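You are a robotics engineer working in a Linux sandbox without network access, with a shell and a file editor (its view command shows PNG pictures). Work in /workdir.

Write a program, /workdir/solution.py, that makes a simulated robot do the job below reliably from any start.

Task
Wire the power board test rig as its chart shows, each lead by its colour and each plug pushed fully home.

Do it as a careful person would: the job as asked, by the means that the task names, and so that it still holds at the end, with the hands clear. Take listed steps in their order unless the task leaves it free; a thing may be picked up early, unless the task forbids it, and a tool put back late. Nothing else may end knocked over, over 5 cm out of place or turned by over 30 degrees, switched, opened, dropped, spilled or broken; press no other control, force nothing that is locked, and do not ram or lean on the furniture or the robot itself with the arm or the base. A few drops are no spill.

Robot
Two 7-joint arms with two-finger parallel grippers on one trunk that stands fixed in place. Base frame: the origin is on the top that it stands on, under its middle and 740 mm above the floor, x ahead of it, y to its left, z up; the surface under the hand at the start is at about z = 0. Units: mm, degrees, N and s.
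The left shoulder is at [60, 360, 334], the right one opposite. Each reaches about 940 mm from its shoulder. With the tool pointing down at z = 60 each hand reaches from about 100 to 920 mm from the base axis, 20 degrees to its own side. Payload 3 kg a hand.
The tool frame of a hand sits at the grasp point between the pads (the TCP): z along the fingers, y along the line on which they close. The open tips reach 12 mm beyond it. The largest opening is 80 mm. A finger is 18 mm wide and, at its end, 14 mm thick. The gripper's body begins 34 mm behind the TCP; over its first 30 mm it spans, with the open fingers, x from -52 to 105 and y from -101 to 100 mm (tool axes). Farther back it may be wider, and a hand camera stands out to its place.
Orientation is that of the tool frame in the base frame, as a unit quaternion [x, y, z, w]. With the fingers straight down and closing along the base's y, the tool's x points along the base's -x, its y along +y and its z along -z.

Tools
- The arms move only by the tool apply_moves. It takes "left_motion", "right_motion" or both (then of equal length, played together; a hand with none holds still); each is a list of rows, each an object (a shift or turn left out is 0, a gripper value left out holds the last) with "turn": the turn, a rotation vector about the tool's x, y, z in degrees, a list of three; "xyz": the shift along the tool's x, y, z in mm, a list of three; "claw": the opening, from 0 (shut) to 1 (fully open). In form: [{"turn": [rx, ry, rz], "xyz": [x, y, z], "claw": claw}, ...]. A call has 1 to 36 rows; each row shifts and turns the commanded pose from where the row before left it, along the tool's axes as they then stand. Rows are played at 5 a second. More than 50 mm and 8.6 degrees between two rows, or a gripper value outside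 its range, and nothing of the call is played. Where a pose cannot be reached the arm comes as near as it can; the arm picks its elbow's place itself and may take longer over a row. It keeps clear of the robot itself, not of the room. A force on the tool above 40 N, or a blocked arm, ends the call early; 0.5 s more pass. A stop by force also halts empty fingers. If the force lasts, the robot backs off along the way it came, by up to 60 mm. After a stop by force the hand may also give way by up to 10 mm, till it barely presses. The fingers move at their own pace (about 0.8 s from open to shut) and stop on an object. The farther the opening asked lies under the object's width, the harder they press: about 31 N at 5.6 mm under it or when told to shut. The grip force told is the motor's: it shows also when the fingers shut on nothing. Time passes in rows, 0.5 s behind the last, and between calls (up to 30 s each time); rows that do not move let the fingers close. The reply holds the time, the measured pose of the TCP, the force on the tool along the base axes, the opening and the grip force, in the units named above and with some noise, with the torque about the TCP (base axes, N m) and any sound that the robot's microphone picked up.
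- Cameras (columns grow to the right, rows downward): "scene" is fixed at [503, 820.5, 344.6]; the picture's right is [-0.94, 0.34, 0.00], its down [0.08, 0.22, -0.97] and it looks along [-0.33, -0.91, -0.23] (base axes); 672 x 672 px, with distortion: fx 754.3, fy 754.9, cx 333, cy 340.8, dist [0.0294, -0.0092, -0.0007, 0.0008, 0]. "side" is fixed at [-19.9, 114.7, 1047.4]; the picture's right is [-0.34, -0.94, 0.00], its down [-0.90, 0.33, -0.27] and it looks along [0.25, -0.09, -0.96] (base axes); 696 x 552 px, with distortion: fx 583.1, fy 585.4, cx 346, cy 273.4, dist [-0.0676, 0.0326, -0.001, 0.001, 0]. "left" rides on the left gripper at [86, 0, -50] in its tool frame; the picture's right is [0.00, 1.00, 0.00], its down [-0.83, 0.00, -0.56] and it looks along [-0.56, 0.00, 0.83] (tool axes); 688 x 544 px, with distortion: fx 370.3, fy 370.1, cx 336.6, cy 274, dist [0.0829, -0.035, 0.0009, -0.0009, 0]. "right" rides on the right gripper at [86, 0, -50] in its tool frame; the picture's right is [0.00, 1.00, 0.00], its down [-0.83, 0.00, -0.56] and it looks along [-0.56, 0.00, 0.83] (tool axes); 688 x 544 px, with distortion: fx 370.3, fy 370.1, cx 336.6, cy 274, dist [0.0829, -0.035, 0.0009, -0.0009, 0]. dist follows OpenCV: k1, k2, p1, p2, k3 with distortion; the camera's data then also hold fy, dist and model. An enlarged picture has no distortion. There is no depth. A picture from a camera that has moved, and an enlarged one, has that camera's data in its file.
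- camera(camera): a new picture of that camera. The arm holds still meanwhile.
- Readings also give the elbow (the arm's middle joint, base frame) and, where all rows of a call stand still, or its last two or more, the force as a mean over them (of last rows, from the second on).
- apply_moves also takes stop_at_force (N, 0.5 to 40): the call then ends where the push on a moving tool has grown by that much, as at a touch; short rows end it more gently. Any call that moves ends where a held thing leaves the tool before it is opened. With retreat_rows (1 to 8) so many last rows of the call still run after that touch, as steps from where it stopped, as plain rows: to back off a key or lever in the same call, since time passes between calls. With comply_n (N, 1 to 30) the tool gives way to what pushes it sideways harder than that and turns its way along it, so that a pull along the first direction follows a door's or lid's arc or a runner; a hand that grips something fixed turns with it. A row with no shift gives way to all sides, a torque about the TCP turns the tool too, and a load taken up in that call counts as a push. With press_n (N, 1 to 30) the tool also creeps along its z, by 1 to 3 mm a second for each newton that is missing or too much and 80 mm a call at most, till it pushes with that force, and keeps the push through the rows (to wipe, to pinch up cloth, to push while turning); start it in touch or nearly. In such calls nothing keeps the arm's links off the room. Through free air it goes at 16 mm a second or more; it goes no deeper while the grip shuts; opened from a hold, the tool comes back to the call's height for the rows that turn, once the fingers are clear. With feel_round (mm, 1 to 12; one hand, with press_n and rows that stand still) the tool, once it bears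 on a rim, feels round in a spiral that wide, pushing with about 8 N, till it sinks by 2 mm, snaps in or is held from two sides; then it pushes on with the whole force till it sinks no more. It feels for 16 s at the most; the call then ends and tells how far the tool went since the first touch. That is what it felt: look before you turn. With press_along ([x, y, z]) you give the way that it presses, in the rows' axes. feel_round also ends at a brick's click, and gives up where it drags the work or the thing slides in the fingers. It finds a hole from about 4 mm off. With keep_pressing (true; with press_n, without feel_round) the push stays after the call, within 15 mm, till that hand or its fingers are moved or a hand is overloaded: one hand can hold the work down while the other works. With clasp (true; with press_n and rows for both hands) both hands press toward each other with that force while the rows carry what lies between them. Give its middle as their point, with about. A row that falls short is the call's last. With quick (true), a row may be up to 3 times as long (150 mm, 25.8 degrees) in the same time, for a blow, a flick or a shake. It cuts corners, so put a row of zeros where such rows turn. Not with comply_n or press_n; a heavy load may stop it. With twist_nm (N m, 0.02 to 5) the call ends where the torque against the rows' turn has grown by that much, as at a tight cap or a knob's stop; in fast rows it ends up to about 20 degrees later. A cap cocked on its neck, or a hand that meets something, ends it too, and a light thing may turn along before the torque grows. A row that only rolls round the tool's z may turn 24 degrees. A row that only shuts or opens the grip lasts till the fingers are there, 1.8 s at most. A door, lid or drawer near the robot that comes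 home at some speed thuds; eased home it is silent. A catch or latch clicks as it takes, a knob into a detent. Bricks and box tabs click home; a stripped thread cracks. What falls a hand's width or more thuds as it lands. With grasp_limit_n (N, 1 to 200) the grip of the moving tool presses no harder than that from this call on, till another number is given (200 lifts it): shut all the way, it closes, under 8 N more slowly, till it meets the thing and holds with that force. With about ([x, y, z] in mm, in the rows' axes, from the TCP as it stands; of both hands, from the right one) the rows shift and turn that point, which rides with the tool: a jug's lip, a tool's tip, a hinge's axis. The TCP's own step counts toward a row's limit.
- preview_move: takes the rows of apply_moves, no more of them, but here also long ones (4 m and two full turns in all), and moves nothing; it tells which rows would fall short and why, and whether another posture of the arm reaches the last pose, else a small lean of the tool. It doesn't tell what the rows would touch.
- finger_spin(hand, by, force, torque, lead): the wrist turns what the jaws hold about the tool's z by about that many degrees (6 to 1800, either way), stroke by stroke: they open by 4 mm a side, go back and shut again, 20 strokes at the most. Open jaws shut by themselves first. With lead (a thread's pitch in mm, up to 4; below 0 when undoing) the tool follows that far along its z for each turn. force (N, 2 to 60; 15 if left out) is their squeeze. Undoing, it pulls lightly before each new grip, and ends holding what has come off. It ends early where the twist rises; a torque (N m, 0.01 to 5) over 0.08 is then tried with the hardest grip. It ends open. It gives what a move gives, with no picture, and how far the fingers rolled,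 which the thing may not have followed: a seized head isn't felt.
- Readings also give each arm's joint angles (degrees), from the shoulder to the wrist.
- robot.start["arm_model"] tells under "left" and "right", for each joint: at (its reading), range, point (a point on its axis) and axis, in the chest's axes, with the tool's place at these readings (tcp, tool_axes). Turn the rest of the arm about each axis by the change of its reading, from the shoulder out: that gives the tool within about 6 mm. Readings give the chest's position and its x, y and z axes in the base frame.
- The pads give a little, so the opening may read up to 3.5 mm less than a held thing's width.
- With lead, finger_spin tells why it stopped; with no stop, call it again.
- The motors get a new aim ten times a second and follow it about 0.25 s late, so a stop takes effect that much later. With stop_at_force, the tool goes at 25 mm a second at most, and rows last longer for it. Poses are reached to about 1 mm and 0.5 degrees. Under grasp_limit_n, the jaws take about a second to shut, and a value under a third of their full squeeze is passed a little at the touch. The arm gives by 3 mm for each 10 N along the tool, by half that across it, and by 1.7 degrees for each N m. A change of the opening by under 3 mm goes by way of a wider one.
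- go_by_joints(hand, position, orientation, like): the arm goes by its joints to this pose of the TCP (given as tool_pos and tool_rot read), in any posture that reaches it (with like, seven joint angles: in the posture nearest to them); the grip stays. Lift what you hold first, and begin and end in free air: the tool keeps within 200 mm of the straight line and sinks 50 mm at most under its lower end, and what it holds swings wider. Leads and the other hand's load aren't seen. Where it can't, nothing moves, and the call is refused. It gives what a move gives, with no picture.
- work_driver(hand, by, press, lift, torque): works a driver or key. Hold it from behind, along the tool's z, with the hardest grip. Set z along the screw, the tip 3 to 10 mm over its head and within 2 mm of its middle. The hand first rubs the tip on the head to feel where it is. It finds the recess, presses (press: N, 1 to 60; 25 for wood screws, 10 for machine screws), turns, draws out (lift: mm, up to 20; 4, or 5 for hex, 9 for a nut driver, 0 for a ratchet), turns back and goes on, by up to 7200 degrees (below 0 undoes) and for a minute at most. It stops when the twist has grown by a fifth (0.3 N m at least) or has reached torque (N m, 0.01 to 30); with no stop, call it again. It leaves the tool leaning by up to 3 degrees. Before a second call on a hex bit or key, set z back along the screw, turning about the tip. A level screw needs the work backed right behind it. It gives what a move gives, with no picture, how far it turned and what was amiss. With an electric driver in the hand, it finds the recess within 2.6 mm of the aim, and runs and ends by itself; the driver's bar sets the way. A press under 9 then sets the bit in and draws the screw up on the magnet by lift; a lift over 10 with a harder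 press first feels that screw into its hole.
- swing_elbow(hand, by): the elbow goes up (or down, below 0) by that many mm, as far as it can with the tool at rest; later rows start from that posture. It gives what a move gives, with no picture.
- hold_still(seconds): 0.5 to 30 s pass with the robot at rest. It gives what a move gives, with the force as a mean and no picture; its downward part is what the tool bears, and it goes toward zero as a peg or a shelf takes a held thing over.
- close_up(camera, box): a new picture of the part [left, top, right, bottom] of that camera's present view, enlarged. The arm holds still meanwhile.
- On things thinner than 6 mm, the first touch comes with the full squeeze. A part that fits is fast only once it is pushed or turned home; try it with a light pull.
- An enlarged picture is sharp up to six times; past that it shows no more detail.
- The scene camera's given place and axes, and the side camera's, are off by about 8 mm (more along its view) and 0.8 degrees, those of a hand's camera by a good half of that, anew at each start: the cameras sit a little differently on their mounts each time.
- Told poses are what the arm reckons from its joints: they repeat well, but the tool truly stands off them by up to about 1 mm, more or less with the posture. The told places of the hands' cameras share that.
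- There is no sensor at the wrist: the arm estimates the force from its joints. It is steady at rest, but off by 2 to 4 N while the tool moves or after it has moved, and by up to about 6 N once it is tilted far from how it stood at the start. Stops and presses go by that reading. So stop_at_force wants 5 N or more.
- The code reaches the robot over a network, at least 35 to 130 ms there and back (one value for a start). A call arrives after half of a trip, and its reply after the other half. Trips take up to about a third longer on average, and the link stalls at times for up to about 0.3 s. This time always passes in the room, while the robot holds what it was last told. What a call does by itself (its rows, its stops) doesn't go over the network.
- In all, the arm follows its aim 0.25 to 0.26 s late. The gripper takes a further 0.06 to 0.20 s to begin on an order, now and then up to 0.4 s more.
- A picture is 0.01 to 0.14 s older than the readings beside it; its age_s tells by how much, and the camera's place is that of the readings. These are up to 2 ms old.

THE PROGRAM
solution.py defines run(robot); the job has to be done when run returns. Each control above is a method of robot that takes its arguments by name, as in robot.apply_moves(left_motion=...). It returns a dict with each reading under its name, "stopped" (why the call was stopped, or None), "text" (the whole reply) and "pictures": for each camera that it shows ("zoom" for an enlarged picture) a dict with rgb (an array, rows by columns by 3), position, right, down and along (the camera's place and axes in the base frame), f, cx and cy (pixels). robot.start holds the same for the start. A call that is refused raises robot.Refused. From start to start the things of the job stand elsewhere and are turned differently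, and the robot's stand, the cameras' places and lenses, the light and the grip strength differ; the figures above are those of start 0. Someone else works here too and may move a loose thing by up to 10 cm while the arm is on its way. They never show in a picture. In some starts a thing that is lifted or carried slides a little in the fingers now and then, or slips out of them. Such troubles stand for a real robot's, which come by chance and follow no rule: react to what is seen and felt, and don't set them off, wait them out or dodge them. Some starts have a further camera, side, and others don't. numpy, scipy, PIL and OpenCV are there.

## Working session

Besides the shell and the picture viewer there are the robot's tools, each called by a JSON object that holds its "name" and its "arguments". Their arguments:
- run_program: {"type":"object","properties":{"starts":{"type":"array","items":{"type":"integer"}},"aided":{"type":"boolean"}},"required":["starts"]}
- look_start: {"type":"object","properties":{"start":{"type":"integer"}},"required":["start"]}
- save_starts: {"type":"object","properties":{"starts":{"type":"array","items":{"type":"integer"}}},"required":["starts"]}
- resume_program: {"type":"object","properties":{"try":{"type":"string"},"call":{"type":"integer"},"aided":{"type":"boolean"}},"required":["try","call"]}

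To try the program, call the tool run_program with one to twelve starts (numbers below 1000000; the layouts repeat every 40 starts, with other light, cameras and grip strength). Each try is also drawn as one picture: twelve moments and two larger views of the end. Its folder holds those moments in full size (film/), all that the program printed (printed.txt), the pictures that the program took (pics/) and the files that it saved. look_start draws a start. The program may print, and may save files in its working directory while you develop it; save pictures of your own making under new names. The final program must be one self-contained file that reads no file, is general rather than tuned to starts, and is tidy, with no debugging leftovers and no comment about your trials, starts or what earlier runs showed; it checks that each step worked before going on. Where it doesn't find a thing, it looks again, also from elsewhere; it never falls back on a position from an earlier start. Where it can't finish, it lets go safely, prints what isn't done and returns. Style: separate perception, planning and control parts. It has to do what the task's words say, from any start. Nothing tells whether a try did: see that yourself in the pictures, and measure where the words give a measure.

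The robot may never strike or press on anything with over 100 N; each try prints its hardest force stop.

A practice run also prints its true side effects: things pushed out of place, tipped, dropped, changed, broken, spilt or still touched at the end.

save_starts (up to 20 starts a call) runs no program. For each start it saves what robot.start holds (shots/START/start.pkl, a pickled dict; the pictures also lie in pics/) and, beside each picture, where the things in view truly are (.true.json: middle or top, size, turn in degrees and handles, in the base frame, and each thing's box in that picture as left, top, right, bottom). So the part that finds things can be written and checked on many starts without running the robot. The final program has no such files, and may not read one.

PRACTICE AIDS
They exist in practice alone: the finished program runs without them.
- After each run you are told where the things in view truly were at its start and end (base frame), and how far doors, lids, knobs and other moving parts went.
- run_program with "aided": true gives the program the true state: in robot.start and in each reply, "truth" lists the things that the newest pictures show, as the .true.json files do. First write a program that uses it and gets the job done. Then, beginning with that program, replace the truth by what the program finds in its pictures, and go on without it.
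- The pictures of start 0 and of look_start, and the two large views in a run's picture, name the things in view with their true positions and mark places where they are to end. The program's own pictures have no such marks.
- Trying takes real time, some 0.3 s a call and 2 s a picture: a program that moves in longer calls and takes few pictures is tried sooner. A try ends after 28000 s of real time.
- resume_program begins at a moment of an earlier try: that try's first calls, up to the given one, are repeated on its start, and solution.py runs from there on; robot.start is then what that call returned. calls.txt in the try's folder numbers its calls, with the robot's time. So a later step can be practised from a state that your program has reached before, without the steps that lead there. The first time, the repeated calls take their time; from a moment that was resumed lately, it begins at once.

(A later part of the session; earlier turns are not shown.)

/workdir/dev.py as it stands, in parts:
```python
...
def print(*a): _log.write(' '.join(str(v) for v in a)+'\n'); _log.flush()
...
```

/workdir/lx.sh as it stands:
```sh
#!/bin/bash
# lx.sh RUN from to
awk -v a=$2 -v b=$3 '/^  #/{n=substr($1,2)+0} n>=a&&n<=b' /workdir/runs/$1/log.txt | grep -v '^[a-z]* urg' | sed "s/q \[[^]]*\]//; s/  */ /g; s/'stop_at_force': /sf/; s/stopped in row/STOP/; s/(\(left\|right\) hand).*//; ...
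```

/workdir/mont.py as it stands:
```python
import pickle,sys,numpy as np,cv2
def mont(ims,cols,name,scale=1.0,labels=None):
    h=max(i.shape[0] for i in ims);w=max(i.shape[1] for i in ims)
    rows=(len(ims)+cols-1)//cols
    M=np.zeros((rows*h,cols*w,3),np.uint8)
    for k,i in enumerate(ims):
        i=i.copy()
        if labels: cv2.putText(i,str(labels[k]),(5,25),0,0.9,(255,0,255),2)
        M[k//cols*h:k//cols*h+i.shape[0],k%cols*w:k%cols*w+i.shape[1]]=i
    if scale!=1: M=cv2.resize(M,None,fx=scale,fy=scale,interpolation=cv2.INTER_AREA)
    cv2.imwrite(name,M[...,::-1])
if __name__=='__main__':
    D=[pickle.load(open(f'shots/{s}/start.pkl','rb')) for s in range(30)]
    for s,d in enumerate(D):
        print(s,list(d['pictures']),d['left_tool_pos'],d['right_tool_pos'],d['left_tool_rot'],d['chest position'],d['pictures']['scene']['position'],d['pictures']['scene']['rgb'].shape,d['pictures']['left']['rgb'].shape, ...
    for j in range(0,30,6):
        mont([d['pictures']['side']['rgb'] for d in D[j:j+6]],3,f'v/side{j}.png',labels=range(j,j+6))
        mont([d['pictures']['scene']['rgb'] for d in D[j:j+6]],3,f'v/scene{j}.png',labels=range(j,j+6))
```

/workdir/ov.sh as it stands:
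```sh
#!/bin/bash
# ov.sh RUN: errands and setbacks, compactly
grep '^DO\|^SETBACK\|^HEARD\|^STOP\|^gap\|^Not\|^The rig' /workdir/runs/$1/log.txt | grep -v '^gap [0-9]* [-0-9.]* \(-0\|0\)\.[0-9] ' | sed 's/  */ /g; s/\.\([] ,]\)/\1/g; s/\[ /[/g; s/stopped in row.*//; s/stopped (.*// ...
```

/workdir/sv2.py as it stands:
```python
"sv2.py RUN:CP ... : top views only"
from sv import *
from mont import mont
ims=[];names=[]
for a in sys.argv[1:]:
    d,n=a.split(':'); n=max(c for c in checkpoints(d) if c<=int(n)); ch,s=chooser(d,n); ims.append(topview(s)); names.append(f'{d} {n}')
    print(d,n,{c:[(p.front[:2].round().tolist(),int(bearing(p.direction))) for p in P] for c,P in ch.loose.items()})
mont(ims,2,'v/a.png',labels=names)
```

```bash
cd /workdir; python3 sv2.py 045_start42:279 045_start42:319 045_start42:549 045_start42:620 045_start42:744 045_start42:858 045_start42:1098 045_start42:1163; ./lx.sh 045_start42 299 320
```

```text
045_start42 279 {'red': [([-10.0, 205.0], 110), ([119.0, -89.0], -59)], 'yellow': [([151.0, 152.0], 80), ([165.0, -171.0], -90)], 'blue': [([89.0, 69.0], 130), ([164.0, -229.0], -90)]}
045_start42 319 {'red': [([-9.0, 207.0], 110), ([120.0, -88.0], -59)], 'yellow': [([285.0, 66.0], -10), ([287.0, -258.0], -10)], 'blue': [([77.0, 102.0], 140), ([191.0, -176.0], -90)]}
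045_start42 549 {'red': [([2.0, 190.0], 140), ([244.0, -22.0], -40)], 'yellow': [([283.0, 130.0], 50), ([280.0, 87.0], 59)]}
045_start42 620 {'red': [([1.0, 191.0], 140), ([245.0, -25.0], -40)], 'yellow': [([282.0, 133.0], 10), ([243.0, 63.0], 50)]}
045_start42 744 {'red': [([5.0, 190.0], 140), ([246.0, -23.0], -40)], 'yellow': [([150.0, 106.0], 20), ([279.0, 76.0], -59)]}
045_start42 858 {'red': [([5.0, 190.0], 140), ([246.0, -23.0], -40)], 'yellow': [([119.0, 107.0], -40), ([268.0, 12.0], -69)]}
045_start42 1098 {'yellow': [([144.0, 90.0], -90), ([279.0, -54.0], -90)]}
045_start42 1163 {'yellow': [([283.0, -66.0], -80)]}
 #299 r 6 {sf14} [149.3, 125.0, 13.8] F [1.1, -0.2, 0.5] w 17.0
 #300 r 2 {'grasp_limit_n': 200.0} [149.3, 125.0, 13.8] F [1.0, -0.1, 0.8] w 10.9
 #301 r 5 {sf18.0} [148.7, 124.9, 63.5] F [0.3, 0.9, 1.0] w 10.9
 #302 r 4 {sf18.0} [176.1, 107.2, 66.3] F [-1.0, 0.1, 0.6] w 10.9
 #303 r 5 {sf18.0} [210.6, 84.4, 69.0] F [0.7, 0.6, 1.0] w 10.9
 #304 r 4 {sf18.0} [238.6, 66.6, 72.0] F [1.0, 1.5, 0.2] w 10.9
 #305 r 4 {sf18.0} [238.0, 66.3, 35.7] F [0.8, 0.5, 0.5] w 10.9
 #306 r 18 {sf5} [252.4, 66.4, 36.2] F [0.4, -0.2, 0.2] w 10.9 STOP 13 
slid -1.8
 #307 r 2 {'grasp_limit_n': 10.0} [252.4, 66.4, 36.1] F [0.8, 0.0, 0.1] w 11.1
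 #308 r 34 {sf18.0} [292.4, 66.2, 81.3] F [-0.6, -0.3, 1.6] w 11.1
 #309 r 2 {'grasp_limit_n': 200.0} [292.5, 66.2, 81.2] F [0.3, -0.3, 1.3] w 10.9
 #310 r 10 {sf13} [315.7, 67.1, 95.8] F [0.1, -0.9, 0.8] w 10.9
 #311 r 3 {'press_n': 20, 'feel_round': 6} [324.7, 68.9, 55.8] F [0.4, 0.1, 3.1] w 10.9 STOP 3 
insert [ 8.8 2.4 -20.5] fail
 #312 r 5 {sf18.0} [321.0, 68.7, 105.5] F [-0.1, 0.1, 0.6] w 10.9
 #313 r 6 {sf18.0} [237.8, 66.8, 71.4] F [-0.1, -0.3, 0.5] w 10.9
 #314 r 4 {sf18.0} [211.7, 84.1, 69.2] F [-0.1, 0.7, 1.1] w 10.9
 #315 r 5 {sf18.0} [175.5, 107.6, 66.0] F [-0.2, 0.4, 0.8] w 10.9
 #316 r 4 {sf18.0} [149.0, 124.4, 63.3] F [-1.0, -1.1, -0.2] w 10.9
 #317 r 12 {sf6} [149.3, 124.5, 23.3] F [-0.1, 0.3, 1.0] w 10.9 STOP 12 
SETBACK 317 plug_in>find_hole the pin did not find the hole
 #318 r 1 [149.4, 124.5, 23.3] F [-0.1, 0.2, 0.4] w 19.9
 #319 r 27 {sf9.0} [147.8, 123.2, 339.4] F [0.3, -0.8, -0.4] w 19.9
CHECKPOINT 319 [1, 5, 7, 9] t 694.8 cpu 31
 #320 go_by r 0 [245.4, 149.4, 289.5] F [0.8, 0.0, 0.1] w 19.9
```

View /workdir/v/a.png

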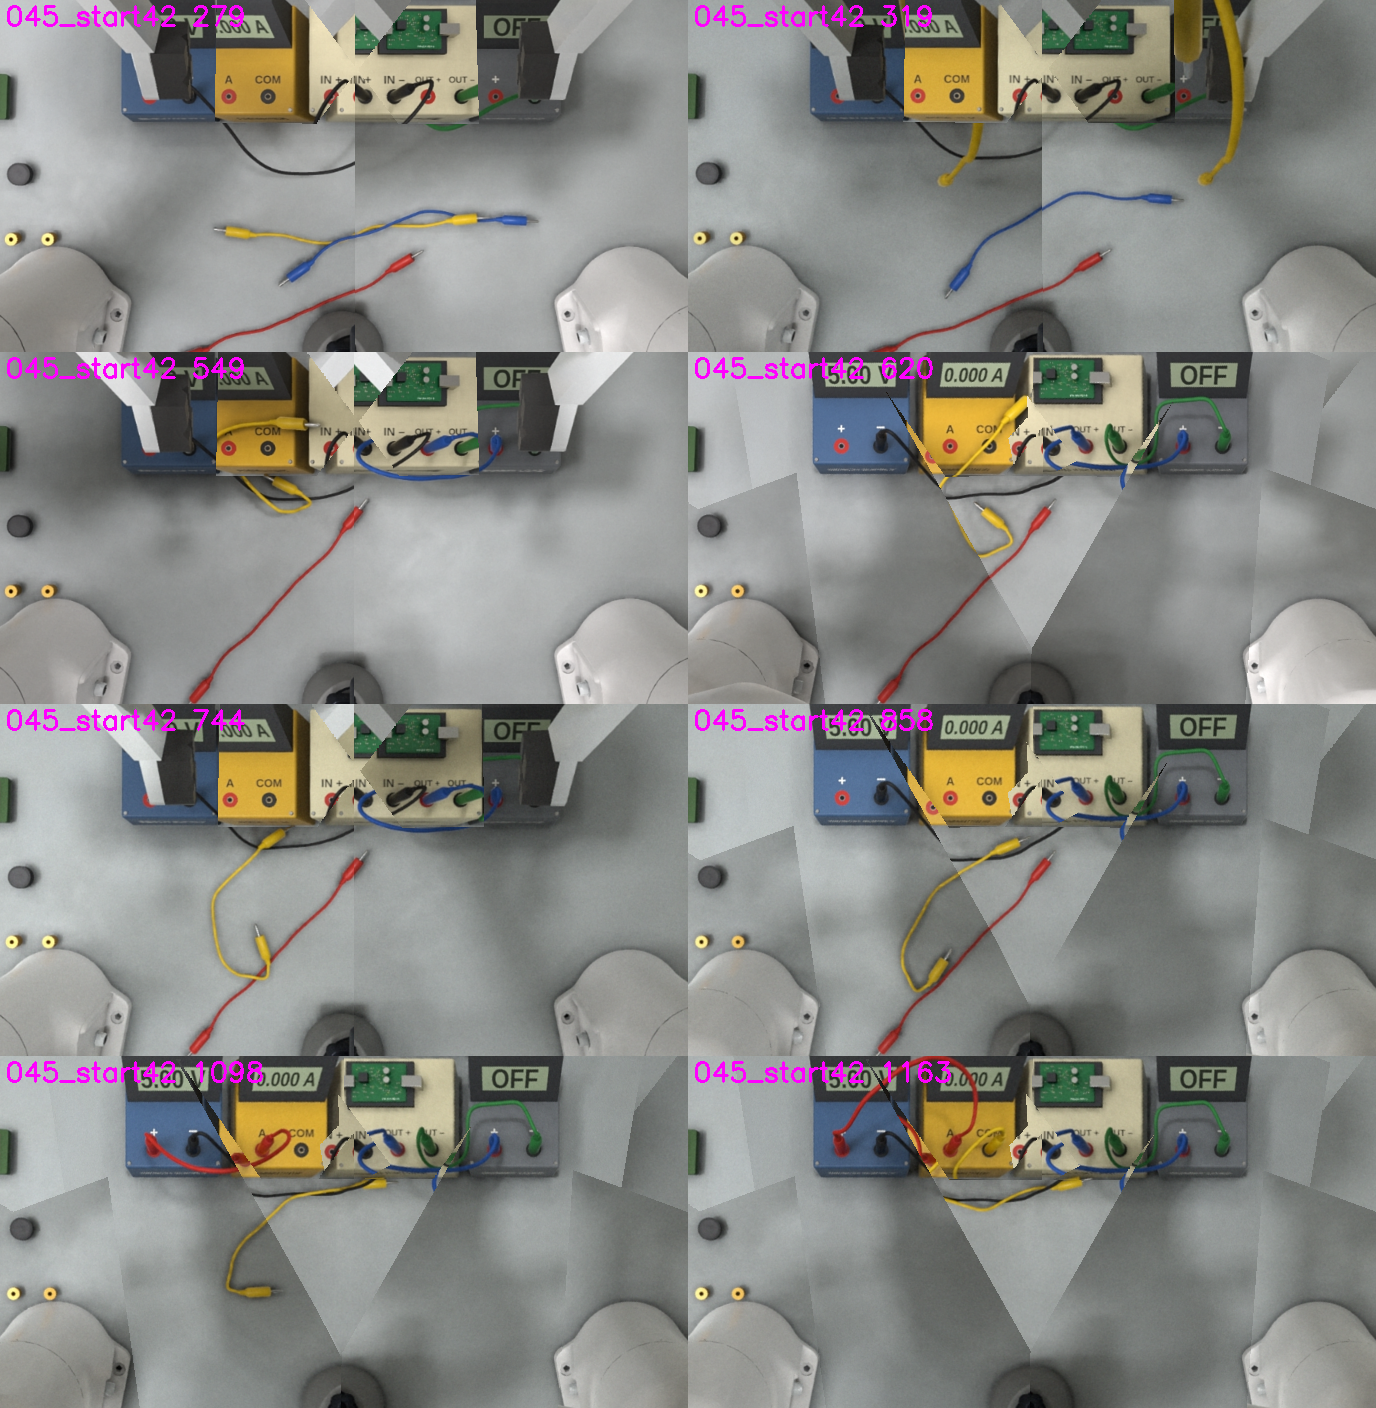

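```bash
cd /workdir; ./lx.sh 045_start44 576 634; python3 - <<'E'
from load import *
from mont import mont
import glob,re
def pic(d,n):
    ns=sorted(int(re.findall(r'p(\d+)',f)[-1]) for f in glob.glob(f'runs/{d}/p[0-9]*.pkl')); n=min(k for k in ns if k>=n)
    return list(pickle.load(open(f'runs/{d}/p{n}.pkl','rb'))['pictures'].values())[0]['rgb'].copy(),n
L=[pic('045_start42',319),pic('045_start42',324),pic('045_start44',600),pic('045_start44',627)]
mont([l[0] for l in L],2,'v/a.png',labels=[str(l[1]) for l in L])
E
```

```text
 #576 go_by r 0 [490.4, -330.4, 540.1] F [-1.0, -0.8, 1.6] w 20.0
DO 576 green unplug left m -0.10/0.00 plug [ 308. -169.] s 7 at [ 308. -169. 70. 180. -6.] to [209. -90. 43. 180. 6.]
 #577 l 1 [489.9, 330.3, 540.6] F [1.2, -0.6, 2.0] w 19.8
 #578 go_by l 0 [277.8, -169.1, 224.9] F [-0.2, -0.1, 2.9] w 19.8
 #579 l 24 {sf18.0} [307.8, -169.5, 69.9] F [-0.9, 1.1, 2.4] w 19.8
 #580 l 2 {'grasp_limit_n': 200.0} [307.7, -169.4, 70.0] F [-0.1, 2.5, 3.0] w 10.9
 #581 l 11 [308.7, -170.3, 111.4] F [0.4, 0.2, 2.4] w 10.9 pop
HEARD 581 pop
 #582 l 9 {sf18.0} [227.9, -169.6, 109.5] F [1.2, -0.3, 2.3] w 10.9
 #583 l 10 {sf18.0} [185.1, -89.7, 87.6] F [-0.3, -0.2, 2.0] w 10.9
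 #584 l 6 {sf18.0} [208.9, -90.1, 55.1] F [-0.9, 0.3, 2.8] w 10.9
 #585 l 13 {sf5} [209.3, -90.1, 42.9] F [1.5, 0.5, 3.5] w 10.9 STOP 10 
 #586 l 2 {'grasp_limit_n': 10.0} [209.4, -90.2, 42.9] F [0.1, -0.7, 3.0] w 11.1
 #587 l 21 {sf18.0} [178.2, -89.7, 17.8] F [0.0, 2.2, 6.8] w 11.2
 #588 l 1 [177.7, -89.6, 19.4] F [0.2, -0.5, 2.2] w 28.1 STOP 1 
STOP 588 STOP 1 
 #589 l 5 {sf9.0} [177.4, -98.7, 19.7] F [-0.7, 1.5, 2.9] w 18.2 STOP 2 
 #590 l 4 {sf9.0} [132.9, -98.6, 29.3] F [0.7, -0.4, 2.3] w 18.5
 #591 l 11 {sf9.0} [132.3, -99.1, 159.3] F [0.7, 0.0, 1.3] w 18.5
 #592 l 2 {'grasp_limit_n': 10.0} [132.3, -99.2, 159.1] F [0.2, 0.2, 0.7] w 0.0
 #593 l 1 [132.2, -99.0, 159.4] F [1.0, 0.1, 1.0] w 20.0
 #594 l 16 {sf9.0} [133.3, -98.2, 341.1] F [1.3, 0.3, 2.0] w 20.0
 #595 go_by l 0 [490.1, 330.7, 539.8] F [1.0, 0.2, 2.4] w 20.0
 #596 go_by r 0 [440.1, -30.5, 389.7] F [-1.3, -2.0, 1.6] w 20.0
 #597 go_by r 0 [157.5, 149.5, 259.0] F [1.0, -0.9, 2.7] w 20.0
 #598 hold_ r 0 [157.7, 149.5, 259.0] F [1.3, -1.2, 2.9] w 20.0
 #599 camera right
 #600 close_up right
gap 600 182.0 -0.2 0.93 []
 #601 go_by r 0 [157.6, 137.9, 258.5] F [1.0, -1.6, 3.0] w 20.0
 #602 hold_ r 0 [157.8, 137.8, 258.6] F [1.0, -1.9, 3.1] w 20.0
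 #603 camera right
 #604 close_up right
gap 604 138.0 -0.2 0.93 []
 #605 go_by r 0 [419.4, 169.2, 446.4] F [-1.6, -2.5, 0.4] w 20.0
 #606 go_by r 0 [157.1, 59.3, 257.8] F [-0.4, -0.1, 0.2] w 20.0
 #607 hold_ r 0 [157.4, 59.6, 258.8] F [0.4, -1.1, -0.2] w 20.0
 #608 camera right
 #609 close_up right
gap 609 59.0 0.0 0.91 []
 #610 go_by r 0 [158.0, 15.6, 258.9] F [0.0, -0.8, 1.1] w 20.0
 #611 hold_ r 0 [157.9, 15.8, 258.7] F [0.2, -1.4, 1.1] w 20.0
 #612 camera right
 #613 close_up right
gap 613 15.0 0.0 0.98 []
 #614 go_by r 0 [490.0, -330.6, 540.1] F [-0.9, -0.5, 2.3] w 20.0
 #615 go_by l 0 [156.8, -54.4, 258.5] F [-0.2, 1.6, 2.0] w 20.0
 #616 hold_ r 0 [490.2, -330.0, 540.0] F [-0.4, -0.8, 2.3] w 20.0
 #617 camera left
 #618 close_up left
gap 618 -55.0 0.2 0.99 []
 #619 go_by l 0 [157.2, -93.0, 258.4] F [0.0, -0.1, 3.0] w 20.0
 #620 hold_ r 0 [490.2, -330.3, 540.0] F [-0.7, -0.6, 2.3] w 20.0
 #621 camera left
 #622 close_up left
gap 622 -93.0 0.0 1.00 []
 #623 go_by l 0 [157.5, -149.8, 258.0] F [1.0, 0.7, 2.6] w 20.0
 #624 hold_ r 0 [490.2, -330.2, 540.0] F [-0.6, -0.2, 1.5] w 20.0
 #625 camera left
 #626 close_up left
gap 626 -169.0 None 1.00 []
CHECKPOINT 626 [0, 1, 2, 3, 4, 5] t 1338.3 cpu 82
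 #627 go_by l 0 [245.8, -179.7, 289.5] F [-0.2, 0.9, 2.2] w 20.0
 #628 hold_ r 0 [490.4, -330.1, 540.0] F [-1.2, -0.8, 2.0] w 20.0
 #629 camera left
 #630 go_by l 0 [245.5, 150.6, 289.7] F [0.9, 0.7, 1.5] w 20.0
 #631 hold_ r 0 [490.2, -330.0, 540.0] F [-0.2, 0.1, 2.4] w 20.0
 #632 camera left
 #633 go_by l 0 [490.0, 330.2, 539.6] F [1.3, 1.0, 2.1] w 20.0 thud
HEARD 633 thud
DO 633 green drag right m 0.77/0.77 plug [246. 103.] s None at [257. 99. 14. 340. -15.] to [184. -27. 20. 340. -15.]
 #634 r 1 [490.2, -330.1, 540.0] F [-0.4, 0.4, 2.2] w 17.0
```

View /workdir/v/a.png

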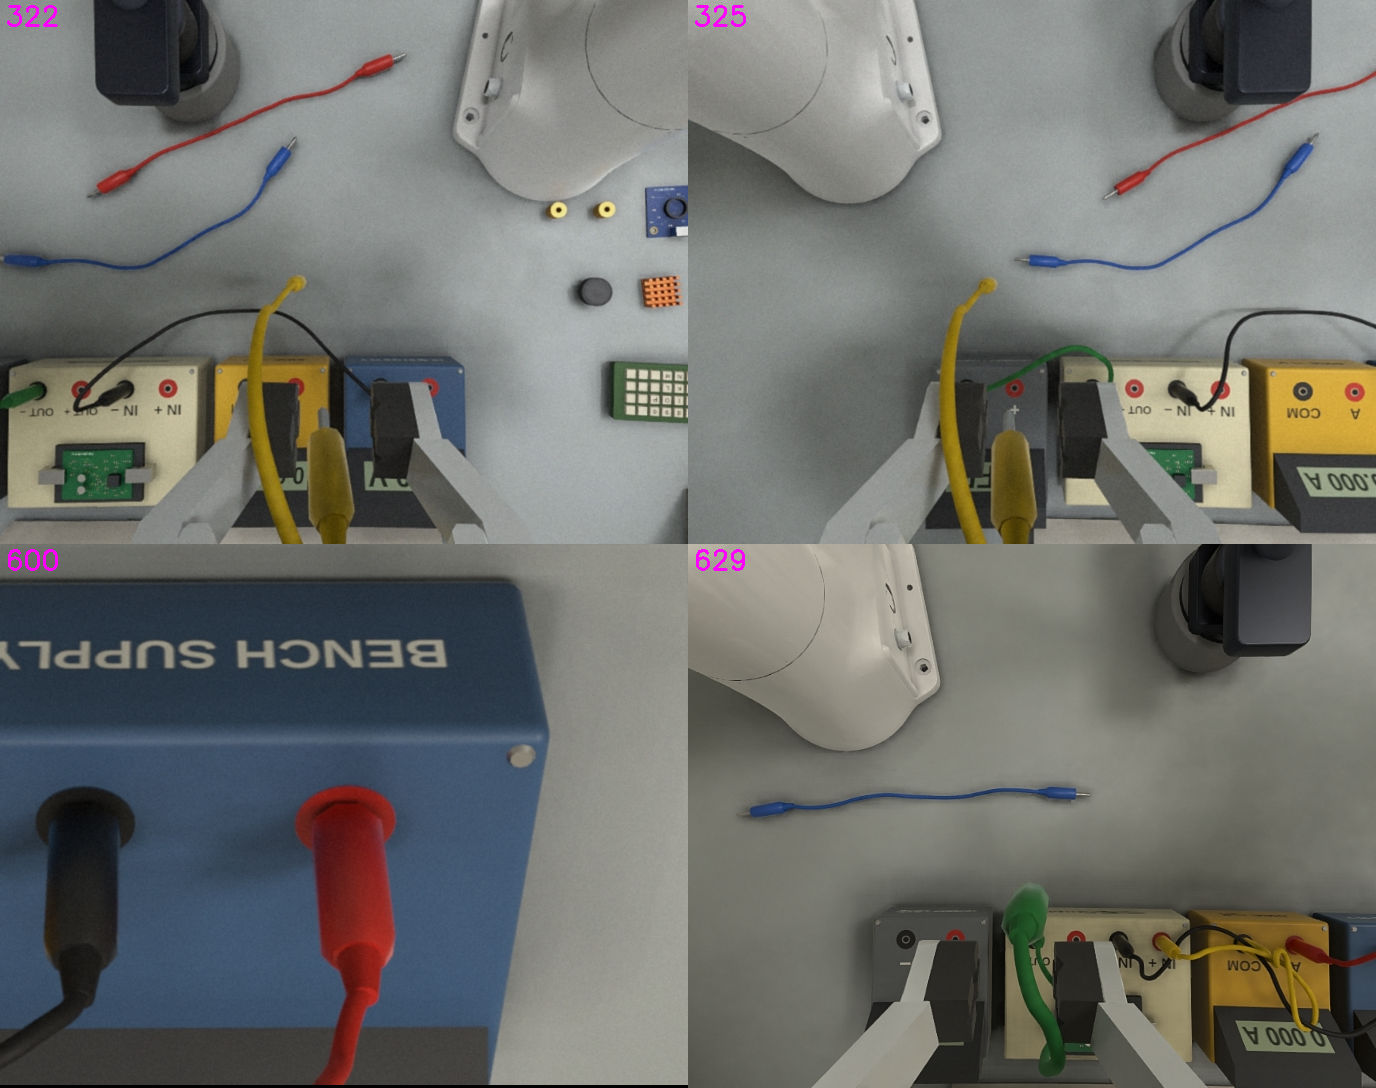

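```bash
cd /workdir; grep -A1 '#588' runs/045_start44/log.txt | cut -c1-260; grep -n 'left_motion\|claw' runs/045_start44/calls.txt | sed -n 1,2p | cut -c1-200; grep '^588\|^ *588' runs/045_start44/calls.txt | cut -c1-300; ls -d runs/0[34]* | sed 's/_start.*//' | uniq -c | tr '\n' ' '; echo; for r in runs/03[5-9]_* runs/045_*; do cat $r/log.txt; done > /tmp/all.txt; grep -c '^DO.* plug [lr]' /tmp/all.txt; grep '^SETBACK' /tmp/all.txt | cut -d' ' -f3- | sed 's/\(left\|right\|red\|blue\|green\|yellow\|black\)/X/g; s/stopped.*//; s/[0-9.]\+/N/g; s/at \[.*//' | sort | uniq -c | sort -rn | head -20
```

```text
  #588 apply l 1  [177.7, -89.6, 19.4] q [ 78  26  -4 141 -21  12  95] F [0.2, -0.5, 2.2] w 28.1  stopped in row 1 (left hand): the force on the tool passed its limit at 40 N (the readings t 1288.3
STOP 588 stopped in row 1 (left hand): the force on the tool passed its limit at 40 N (the readings are from 
588 1288.3 s apply_moves
      1 runs/030       1 runs/031       1 runs/032       1 runs/033       1 runs/034       1 runs/035       1 runs/036       1 runs/037      12 runs/038      12 runs/039       1 runs/040       1 runs/041       1 runs/042       1 runs/043       1 runs/044      12 runs/045 
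422
     61 look_from>travel_to the X arm has no safe posture 
     21 drag>take_hold>make_sure_of_hold the fingers stand N mm apart, which is not what they should hold
     15 drag the X hand was 
     14 drag>find_hold the X lead is not where it was seen
     13 plug_in>pick_up the X plug is not where it was seen
     11 plug_in>pick_up>take_hold the fingers came down on something
      9 plug_in>carry the X hand was 
      9 look_from>travel_to>travel>call>call go_by_joints was refused: it found no way there; nothing moved
      8 plug_in>find_hole the pin did not find the hole
      7 rake the X hand was 
      7 plug_in>carry there is no way to the socket from here
      7 drag>find_hold>look_closely>travel the X arm finds no way
      6 plug_in>pick_up>look_closely>travel the X arm finds no way
      6 choose no loose plug can be got at
      5 plug_in>pick_up>look_closely>travel>call>call go_by_joints was refused: it found no way there; nothing moved
      5 drag>take_hold the fingers came down on something
      4 choose>look_over_table>park>travel_to>travel the X arm finds no way
      3 plug_in>pick_up>take_hold>make_sure_of_hold the fingers stand N mm apart, which is not what they should hold
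      3 look_from>travel_to>travel the X arm finds no way
      2 rake>roomy_grasp the X hand has too little room there
```

```bash
cd /workdir; for r in runs/03[5-9]_* runs/045_*; do awk -v r=$r '/^DO/{d=$0} /^slid/{s=$0} /^fit/{f=$0} /^insert.*fail/{print r, d; print "     ", f, s, $0}' $r/log.txt; done | sed 's/  */ /g; s/runs\///' | cut -c1-170; echo; for r in runs/03[89]_* runs/045_*; do awk '/^insert.*ok/{gsub(/[\[\]]/," "); print int($4/3)*3}' $r/log.txt; done | sort -n | uniq -c
```

```text
038_start14 DO 272 green plug right m 0.72/0.74 plug [207. 6.] s 7 at [224. -9. 13. -40. 0.] to [ 287. -120. 71. -180. -10.]
 fit [207.1 2.2 12.5] [-79. 61.3 -3.5] 0.85 (array([ 0.6, -1. , 6.7]), 5.2, 90) slid -2.3 insert [ 3. 3.2 -14.4] fail
038_start14 DO 407 red plug right m 0.75/0.68 plug [111. 194.] s 0 at [115. 171. 13. -80. 0.] to [ 290. 234. 71. -180. -10.]
 fit [111.2 189.2 11.5] [-19.2 97.3 -12.6] 0.78 (array([-0.5, -0.6, 6.3]), 3.2, 90) slid 1.7 insert [-1.9 -5.6 19.2] fail
038_start16 DO 136 black plug left m 0.50/0.75 plug [ 275. -161.] s 5 at [ 275. -139. 13. 90. 0.] to [287. -44. 71. 180. -10.]
 fit [ 276.9 -152.1 10. ] [ -7.9 -99.2 -9.7] 0.56 (array([0.5, 5.9, 4.7]), 0.4, 90) slid 3.2 insert [ 9.2 3.4 -15.8] fail
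038_start21 DO 372 yellow plug left m 0.95/0.75 plug [ 244. -110.] s 4 at [244. -88. 13. 90. 0.] to [287. -4. 71. 180. -10.]
 fit [ 245.8 -106.8 5.5] [ 0.8 -100. 0. ] 0.75 (array([-0.3, 0.2, -0.5]), 0.4, 90) slid 3.9 insert [ 1.4 5.5 -17. ] fail
038_start21 DO 529 red plug left m 0.76/0.76 plug [202. 53.] s 2 at [214. 73. 13. 60. 0.] to [287. 111. 71. 180. -10.]
 fit [202.5 53.2 5.5] [-53.8 -84.3 0. ] 0.74 (array([-0.7, 1.1, -0.5]), -0.6, 90) slid 5.0 insert [ -5.8 -2.1 -18.9] fail
038_start5 DO 226 black plug left m 0.82/0.73 plug [ 234. -142.] s 5 at [ 241. -120. 13. 70. 0.] to [237. 7. 71. 180. -10.]
 fit [ 231.2 -136.4 -5.7] [-41.6 -90.9 0. ] 0.76 (array([ 0.1, -0. , -11.7]), -2.6, 89) slid 0.1 insert [ -6.9 -0.1 -29.2] fail
039_start13 DO 169 blue plug left m 0.89/0.75 plug [ 192. -199.] s 8 at [ 206. -182. 13. 50. 0.] to [ 288. -140. 71. 180. -10.]
 fit [ 195.8 -197.7 5.5] [-59.9 -80.1 0. ] 0.78 (array([ 1. , 0.9, -0.5]), 0.2, 90) slid 0.5 insert [-73.5 0.9 30.6] fail
039_start24 DO 85 yellow plug left m 0.86/0.74 plug [247. -85.] s 4 at [255. -64. 13. 70. 0.] to [288. 45. 71. 180. -10.]
 fit [248.2 -84.6 5.5] [-29.1 -95.7 0. ] 0.63 (array([-0.8, -0.9, -1.5]), 34.1, 78) slid 0.7 insert [ 13.9 -0.2 -19.1] fail
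045_start42 DO 289 yellow plug right m 0.70/0.74 plug [151. 152.] s 3 at [ 147. 130. 13. -100. 0.] to [ 238. 67. 71. -180. -10.]
 fit [152.6 147.5 5.5] [15.4 98.8 0. ] 0.79 slid -1.8 insert [ 8.8 2.4 -20.5] fail

      2 -9
     23 -6
    144 -3
    179 0
      2 3
```

```bash
cd /workdir; python3 sv2.py 045_start44:667 045_start44:689 045_start44:843 045_start44:885 045_start44:927 045_start44:970 045_start44:1013 045_start44:1061 045_start44:1131 045_start44:1192 | cut -c1-150; python3 - <<'E'
import cv2
a=cv2.imread('/workdir/v/a.png'); h=a.shape[0]//5; w=a.shape[1]//2
T=[a[r*h:(r+1)*h-40,c*w+60:c*w+520] for r in range(5) for c in range(2)]
import numpy as np
T+= [T[0]*0]*2
cv2.imwrite('/workdir/v/a.png',np.vstack([np.hstack(T[i:i+4]) for i in (0,4,8)]))
E
```

```text
045_start44 667 {'green': [([156.0, 154.0], 180), ([203.0, 120.0], -19)], 'blue': [([171.0, -126.0], 90), ([195.0, -447.0], -80)]}
045_start44 689 {'green': [([197.0, 108.0], -30)], 'blue': [([172.0, -125.0], 90), ([195.0, -449.0], -80)]}
045_start44 843 {'green': [([189.0, 104.0], -40), ([170.0, 80.0], -170)], 'blue': [([172.0, -126.0], 90), ([195.0, -449.0], -80)]}
045_start44 885 {'green': [([183.0, 139.0], -40), ([184.0, 68.0], -140)], 'blue': [([172.0, -125.0], 90), ([195.0, -447.0], -80)]}
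045_start44 927 {'green': [([190.0, 161.0], -59), ([200.0, 82.0], -140)], 'blue': [([171.0, -126.0], 90), ([194.0, -447.0], -80)]}
045_start44 970 {'green': [([201.0, 137.0], -59), ([168.0, 89.0], -170)], 'blue': [([172.0, -126.0], 90), ([195.0, -450.0], -80)]}
045_start44 1013 {'green': [([199.0, 142.0], -59), ([156.0, 88.0], 180)], 'blue': [([172.0, -126.0], 90), ([195.0, -447.0], -80)]}
045_start44 1061 {'green': [([185.0, 141.0], -90), ([161.0, 56.0], 180)], 'blue': [([171.0, -126.0], 90), ([194.0, -450.0], -80)]}
045_start44 1131 {'green': [([174.0, 118.0], -80), ([164.0, 49.0], -170)], 'blue': [([172.0, -124.0], 90), ([195.0, -449.0], -80)]}
045_start44 1192 {'green': [([195.0, 40.0], 100)], 'blue': [([172.0, -124.0], 90), ([194.0, -449.0], -80)]}
```

View /workdir/v/a.png

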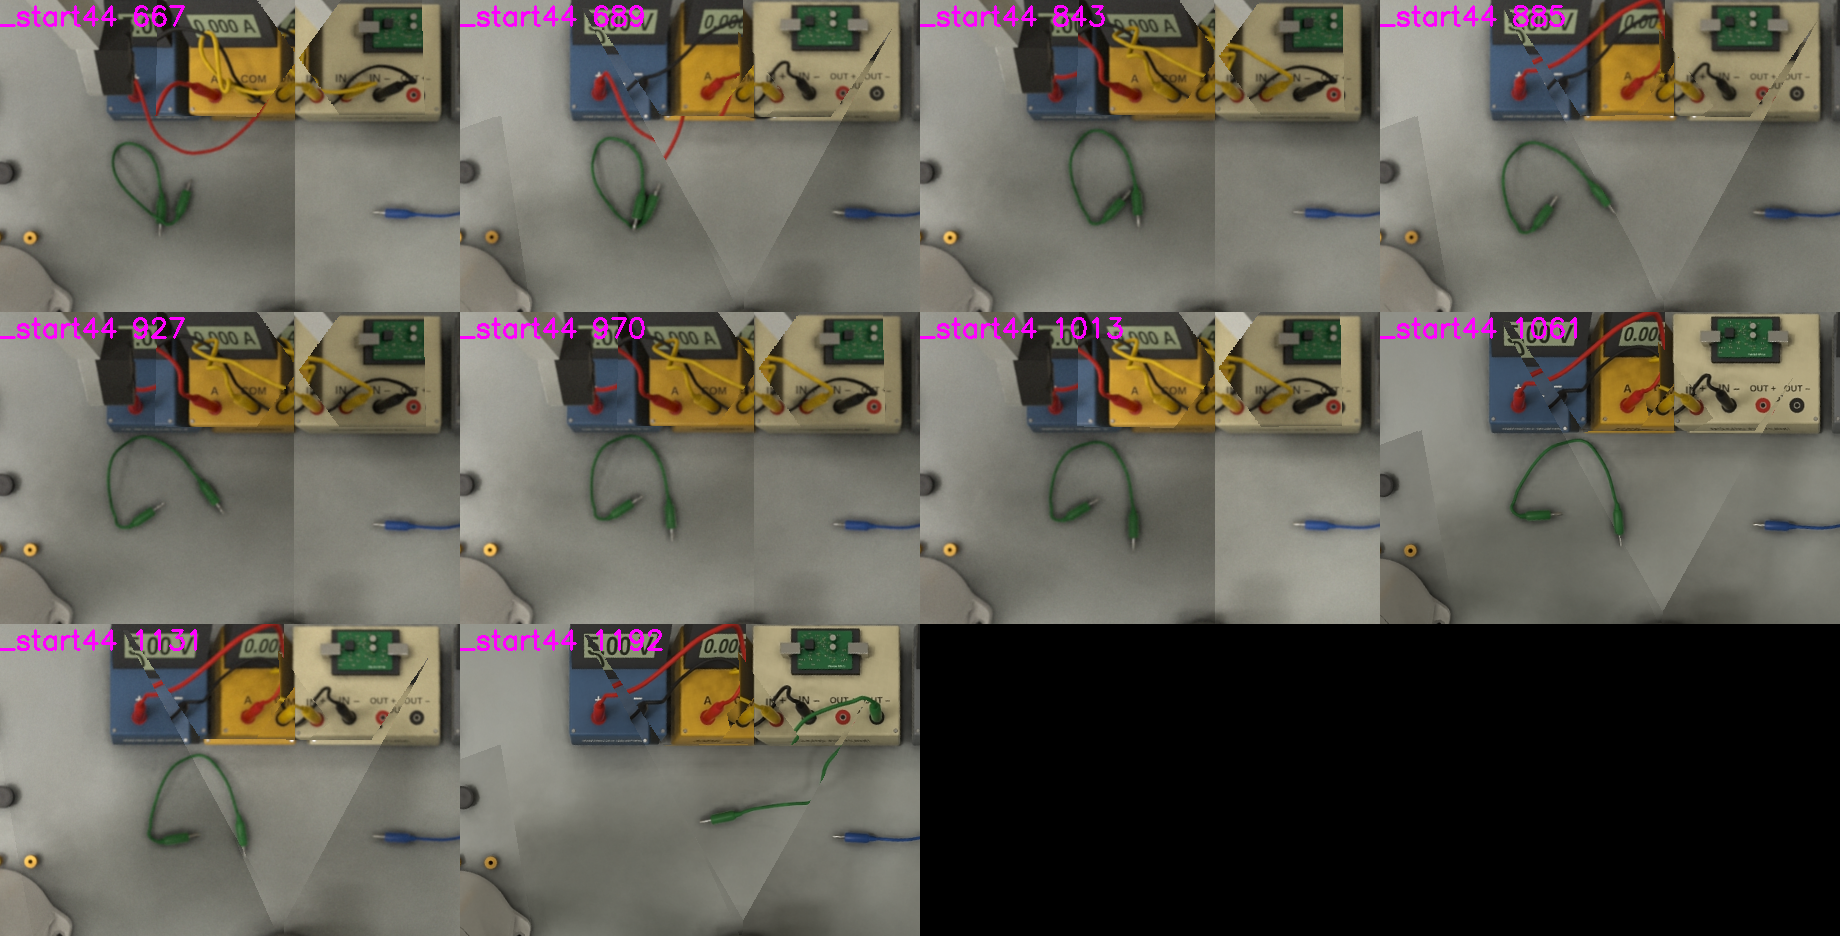

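```bash
cd /workdir; for s in 55 29 28; do echo == $s; ./ov.sh 045_start$s 110 | grep -v look_from; done; python3 - <<'E'
import json,glob
f=glob.glob('/workdir/shots/0/**/*.true.json',recursive=True)[0]; T=json.load(open(f)); T=T if isinstance(T,list) else T['things']
for t in T:
    if 'banana' in t['name'] or 'fixture' in t['name'] or 'board' in t['name']: print({k:v for k,v in t.items() if k!='box'})
E
```

```text
== 55
43 black plug right 0.62 [271 167] s 1 at [275 145 13 -80 0] to [288 88 71 -180 -10]
84 black rake left 0.42 [311 -235] at [298 -106 13 180 0] to [240 -106 13 180 0]
106 black plug left 0.72 [284 -212] s 5 at [272 -192 13 120 0] to [288 -143 71 180 -10]
147 green plug right 0.66 [236 -21] s 7 at [233 -42 15 -100 -10] to [289 -220 72 -180 -20]
190 green rake left 0.74 [292 -283] at [310 -272 13 180 0] to [283 -272 13 180 0]
212 green plug left 0.95 [268 -300] s 9 at [268 -278 13 90 0] to [288 -335 71 180 -10]
260 red plug right 0.42 [210 214] s 0 at [206 190 15 -100 10] to [290 132 79 -180 -10]
301 red drag left 0.92 [197 -46] at [228 -2 12 60 0] to [250 17 18 60 0]
STOP 313 
324 red plug left 0.74 [217 -50] s 2 at [225 -29 13 70 0] to [288 10 71 180 -10]
366 yellow plug right 0.72 [216 50] s 3 at [209 29 13 -110 0] to [288 -34 71 -180 -10]
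408 yellow drag left 0.87 [170 -178] at [226 -130 12 30 0] to [249 -111 18 30 0]
HEARD 423 pop
HEARD 440 thud, thud
gap 443 -33.0 None 0.99 []
466 yellow drag left 0.60 [144 -90] at [155 -146 15 170 -30] to [258 -109 21 170 -30]
487 yellow drag left 0.72 [168 -40] at [251 -120 12 30 0] to [237 -199 18 30 0]
510 yellow drag left 0.70 [168 -42] at [242 -191 12 20 0] to [294 -210 18 20 0]
534 yellow drag left 0.83 [325 -175] at [265 -205 12 180 0] to [238 -157 18 180 0]
STOP 545 
  ! 545 drag>take_hold>make_sure_of_hold the fingers stand 9.7 mm apart, which is not what they should hold
554 yellow drag left 0.71 [170 -46] at [148 -159 14 300 -15] to [224 -186 20 300 -15]
580 yellow drag left 0.62 [333 -153] at [260 -231 12 200 0] to [176 -161 18 200 0]
STOP 592 
  ! 592 drag>take_hold>make_sure_of_hold the fingers stand 10.9 mm apart, which is not what they should hold
601 yellow drag left 0.60 [333 -151] at [272 -224 12 30 0] to [197 -196 18 30 0]
624 yellow rake left 0.54 [281 -150] at [297 -160 15 180 10] to [241 -160 15 180 10]
  ! 636 rake the left hand was 
645 yellow plug left 0.57 [222 -112] s 3 at [200 -112 13 -180 0] to [288 -34 71 -180 -10]
686 yellow rake left 0.89 [281 -189] at [299 -176 13 180 0] to [246 -176 13 180 0]
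708 yellow plug left 0.95 [232 -184] s 4 at [232 -161 13 90 0] to [288 -105 71 180 -10]
749 blue drag left 0.36 [231 -379] at [228 -288 12 45 0] to [253 -145 18 45 0]
STOP 762 
773 blue drag left 0.84 [120 -88] at [182 -58 12 20 0] to [234 -76 18 20 0]
799 blue plug left 0.43 [217 -232] s 6 at [234 -218 13 40 0] to [288 -181 71 180 -10]
841 blue plug left 0.76 [172 -82] s 8 at [195 -82 13 -0 0] to [288 -291 71 180 -10]
gap 899 -143.0 1.4 0.91 []
The rig is wired as its chart shows.
== 29
43 yellow plug left 0.95 [225 -135] s 4 at [225 -112 13 90 0] to [287 -105 71 180 -10]
84 yellow plug right 0.95 [232 99] s 3 at [244 80 13 -60 0] to [287 -34 71 -180 -10]
126 red drag left 0.69 [141 -280] at [156 -165 12 80 0] to [211 -70 18 80 0]
148 red plug right 0.90 [166 125] s 0 at [177 107 15 -60 -10] to [289 133 72 -180 -20]
189 red plug left 0.88 [208 -44] s 2 at [219 -25 13 60 0] to [287 10 71 180 -10]
232 green drag left 0.50 [284 -18] at [282 -156 12 100 0] to [138 -156 18 100 0]
  ! 243 drag>take_hold>make_sure_of_hold the fingers stand 0.0 mm apart, which is not what they should hold
252 green drag left 0.44 [282 -18] at [299 -189 12 110 0] to [274 -332 18 110 0]
274 green drag left 0.65 [262 -164] at [260 -276 12 90 0] to [302 -312 18 90 0]
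  ! 285 drag>take_hold the fingers came down on something
294 green drag left 0.53 [262 -164] at [269 -320 12 120 0] to [296 -368 18 120 0]
318 black rake right 0.71 [305 126] at [322 112 13 180 0] to [224 112 13 180 0]
  ! 327 rake>roomy_grasp the right hand has too little room there
336 blue drag left 0.47 [242 -261] at [261 -135 12 90 0] to [200 -84 18 90 0]
360 blue drag left 0.78 [225 -208] at [199 -128 12 90 0] to [189 -73 18 90 0]
381 black drag right 0.59 [315 142] at [279 15 14 40 -15] to [168 109 20 40 -15]
  ! 395 drag the right hand was 
413 black plug left 0.55 [189 -221] s 5 at [189 -199 13 90 0] to [288 -143 71 180 -10]
455 black plug right 0.63 [318 136] s 1 at [297 124 15 -150 10] to [289 89 79 -180 -10]
  ! 463 plug_in>pick_up the black plug is not where it was seen
472 black plug right 0.93 [325 153] s 1 at [307 138 15 -140 10] to [289 89 79 -180 -10]
  ! 481 plug_in>pick_up the black plug is not where it was seen
490 black drag right 0.56 [285 124] at [295 130 14 -150 15] to [243 148 20 -150 15]
512 black rake right 0.94 [255 176] at [273 162 13 180 0] to [242 162 13 180 0]
534 black plug right 0.95 [222 177] s 1 at [226 155 13 -80 0] to [288 89 71 -180 -10]
575 blue plug left 0.80 [298 100] s 6 at [279 89 13 -150 0] to [287 -181 71 -180 -10]
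617 blue plug left 0.89 [198 -194] s 8 at [209 -175 13 60 0] to [288 -290 71 180 -10]
658 green rake left 0.66 [266 -215] at [289 -229 13 180 0] to [258 -229 13 180 0]
683 green drag left 0.54 [231 -221] at [236 -234 12 290 0] to [241 -205 18 290 0]
709 green drag left 0.75 [236 -191] at [241 -204 12 110 0] to [231 -150 18 110 0]
730 green plug left 0.50 [329 -444] s 7 at [321 -421 15 110 10] to [289 -219 79 180 -10]
773 green plug left 0.73 [228 -100] s 9 at [228 -122 13 -90 0] to [288 -334 71 180 -10]
The rig is wired as its chart shows.
== 28
43 green rake left 0.74 [259 -225] at [277 -211 13 180 0] to [256 -211 13 180 0]
66 green plug right 0.67 [225 95] s 7 at [229 73 13 -80 0] to [238 -119 71 -180 -10]
108 green drag left 0.48 [266 -263] at [250 -219 12 300 0] to [235 -193 18 300 0]
134 green plug left 0.95 [255 -234] s 9 at [244 -215 13 120 0] to [238 -234 71 180 -10]
175 black plug left 0.94 [195 -192] s 5 at [195 -170 13 90 0] to [238 -43 71 180 -10]
216 black plug right 0.97 [236 232] s 1 at [232 210 13 -100 0] to [238 188 71 -180 -10]
258 yellow drag right 0.51 [172 -49] at [182 82 12 90 0] to [244 134 18 90 0]
285 blue drag left 0.77 [164 -262] at [162 -179 12 80 0] to [176 -100 18 80 0]
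307 blue plug right 0.83 [161 136] s 6 at [161 114 13 -90 0] to [238 -81 71 -180 -10]
350 blue plug left 0.73 [170 -172] s 8 at [174 -150 13 80 0] to [238 -190 71 180 -10]
391 red drag right 0.49 [46 186] at [64 119 12 100 0] to [209 119 18 100 0]
418 red plug right 0.59 [192 185] s 0 at [196 163 13 -80 0] to [238 232 71 -180 -10]
459 red plug left 0.83 [151 55] s 2 at [162 74 13 60 0] to [238 110 71 180 -10]
  ! 462 plug_in>pick_up>look_closely>travel>call>call go_by_joints was refused: it found no way there; nothing
470 red drag right 0.93 [147 56] at [156 67 12 50 0] to [184 56 18 50 0]
496 red plug left 0.90 [177 41] s 2 at [185 61 15 70 -10] to [240 110 72 180 -20]
541 yellow drag right 0.77 [206 8] at [221 54 12 260 0] to [226 83 18 260 0]
563 yellow plug left 0.35 [214 37] s 4 at [221 58 13 70 0] to [238 -5 71 180 -10]
606 yellow plug right 0.90 [190 196] s 3 at [204 180 15 -50 -10] to [240 66 72 -180 -20]
The rig is wired as its chart shows.
{'name': 'red banana plug', 'centre': [209.0, 224.0, 6.0], 'size': [11.0, 11.0, 46.0], 'yaw': 2.0, 'tilt': 90, 'foot_top_z': [0.0, 11.0]}
{'name': 'red banana plug', 'centre': [173.0, -74.0, 6.0], 'size': [11.0, 11.0, 46.0], 'yaw': -10.0, 'tilt': 90, 'foot_top_z': [0.0, 11.0]}
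{'name': 'yellow banana plug', 'centre': [152.0, 195.0, 6.0], 'size': [11.0, 11.0, 46.0], 'yaw': 13.0, 'tilt': 90, 'foot_top_z': [0.0, 11.0]}
{'name': 'yellow banana plug', 'centre': [232.0, -97.0, 6.0], 'size': [11.0, 11.0, 46.0], 'yaw': 2.0, 'tilt': 90, 'foot_top_z': [0.0, 11.0]}
{'name': 'black banana plug', 'centre': [304.0, 239.0, 6.0], 'size': [11.0, 11.0, 46.0], 'yaw': -11.0, 'tilt': 90, 'foot_top_z': [0.0, 11.0]}
{'name': 'black banana plug', 'centre': [243.0, -170.0, 9.0], 'size': [11.0, 11.0, 46.0], 'yaw': 170.0, 'tilt': 90, 'foot_top_z': [3.0, 15.0]}
{'name': 'blue banana plug', 'centre': [213.0, -30.0, 6.0], 'size': [11.0, 11.0, 46.0], 'yaw': 1.0, 'tilt': 90, 'foot_top_z': [0.0, 12.0]}
{'name': 'blue banana plug', 'centre': [226.0, -333.0, 6.0], 'size': [11.0, 11.0, 46.0], 'yaw': -4.0, 'tilt': 90, 'foot_top_z': [0.0, 11.0]}
{'name': 'green banana plug', 'centre': [269.0, 52.0, 6.0], 'size': [11.0, 11.0, 46.0], 'yaw': -13.0, 'tilt': 90, 'foot_top_z': [0.0, 11.0]}
{'name': 'green banana plug', 'centre': [240.0, -250.0, 6.0], 'size': [11.0, 11.0, 46.0], 'yaw': -13.0, 'tilt': 90, 'foot_top_z': [0.0, 12.0]}
```

```bash
cd /workdir; ./lx.sh 045_start55 408 441 | grep -v 'hold_\|camera\|close_up'; python3 - <<'E'
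from load import *
from mont import mont
import glob,re
def pic(d,n):
    ns=sorted(int(re.findall(r'p(\d+)',f)[-1]) for f in glob.glob(f'runs/{d}/p[0-9]*.pkl')); n=min(k for k in ns if k>=n)
    return list(pickle.load(open(f'runs/{d}/p{n}.pkl','rb'))['pictures'].values())[0]['rgb'].copy(),n
L=[pic('045_start55',n) for n in (405,409,414,438)]
mont([l[0] for l in L],2,'v/a.png',labels=[str(l[1]) for l in L])
E
grep -c 'HEARD.*pop' runs/03[89]_*/log.txt runs/045_*/log.txt | grep -v ':0' | tr '\n' ' '; grep -c 'HEARD.*thud' runs/03[89]_*/log.txt runs/045_*/log.txt | grep -v ':0' | tr '\n' ' '
```

```text
 #408 go_by l 0 [490.2, 330.8, 540.5] F [-1.7, -1.5, 0.9] w 19.6
DO 408 yellow drag left m 0.87/0.87 plug [ 170. -178.] s None at [ 226. -130. 12. 30. 0.] to [ 249. -111. 18. 30. 0.]
 #409 l 1 [490.1, 330.3, 540.2] F [-1.6, -1.3, 0.8] w 16.5
 #410 go_by l 0 [421.9, 61.9, 377.9] F [-0.4, -0.8, 2.0] w 16.5
 #411 go_by l 0 [185.7, -60.7, 224.6] F [-1.2, -0.3, 2.0] w 16.5
 #414 l 3 [226.9, -130.8, 225.2] F [-0.8, -0.1, 2.5] w 16.5
 #415 l 9 {sf18.0} [225.9, -129.4, 97.6] F [-1.7, -0.3, 1.3] w 16.5
rod [ 227.2 -131.7 22.2] 30 [ 1. -1.7 20. ] 0.85
 #418 l 8 {sf14} [226.9, -132.2, 42.4] F [-1.3, -0.1, 0.9] w 16.5
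 #419 l 7 {sf14} [227.4, -131.1, 23.3] F [-1.5, -1.0, 0.3] w 16.5
 #420 l 2 {'grasp_limit_n': 200.0} [227.5, -131.1, 23.3] F [-1.3, -1.0, 0.4] w 2.0
 #421 l 7 {sf12} [250.2, -111.7, 30.3] F [-1.0, -0.4, 1.5] w 2.0
 #422 l 1 [250.2, -111.7, 30.0] F [-0.2, -0.7, 1.0] w 20.1
 #423 l 26 {sf9.0} [248.7, -112.2, 339.0] F [-0.1, 1.5, 0.7] w 20.1 pop
HEARD 423 pop
 #424 go_by l 0 [448.2, 73.5, 442.1] F [0.5, -1.4, 1.0] w 20.1
 #425 go_by l 0 [489.9, 330.7, 540.5] F [-0.4, -1.0, 1.5] w 20.1
 #426 go_by r 0 [441.1, -41.7, 413.0] F [1.1, -1.1, -0.1] w 19.7
 #427 go_by r 0 [206.9, 131.3, 258.3] F [1.1, -0.9, 0.5] w 19.7
gap 430 132.0 -0.6 0.96 []
 #431 go_by r 0 [207.0, 87.7, 258.6] F [2.0, 0.3, -0.6] w 19.7
gap 434 88.0 0.0 0.95 []
 #435 go_by r 0 [206.9, 8.8, 258.2] F [1.8, -0.7, 1.5] w 19.7
gap 438 9.0 -0.4 0.87 []
 #439 go_by r 0 [489.8, -330.5, 540.5] F [1.0, 1.1, 0.2] w 19.7
 #440 go_by l 0 [207.0, -32.9, 258.8] F [-0.6, -0.5, 1.3] w 20.1 thud, thud
HEARD 440 thud, thud
runs/038_start10/log.txt:1 runs/038_start19/log.txt:3 runs/038_start20/log.txt:2 runs/038_start4/log.txt:1 runs/039_start10/log.txt:1 runs/039_start26/log.txt:1 runs/039_start4/log.txt:1 runs/045_start42/log.txt:2 runs/045_start43/log.txt:1 runs/045_start44/log.txt:1 runs/045_start55/log.txt:1 runs/038_start10/log.txt:1 runs/038_start14/log.txt:1 runs/038_start19/log.txt:1 runs/038_start20/log.txt:1 runs/039_start10/log.txt:1 runs/039_start20/log.txt:1 runs/045_start42/log.txt:1 runs/045_start44/log.txt:1 runs/045_start55/log.txt:1 
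```

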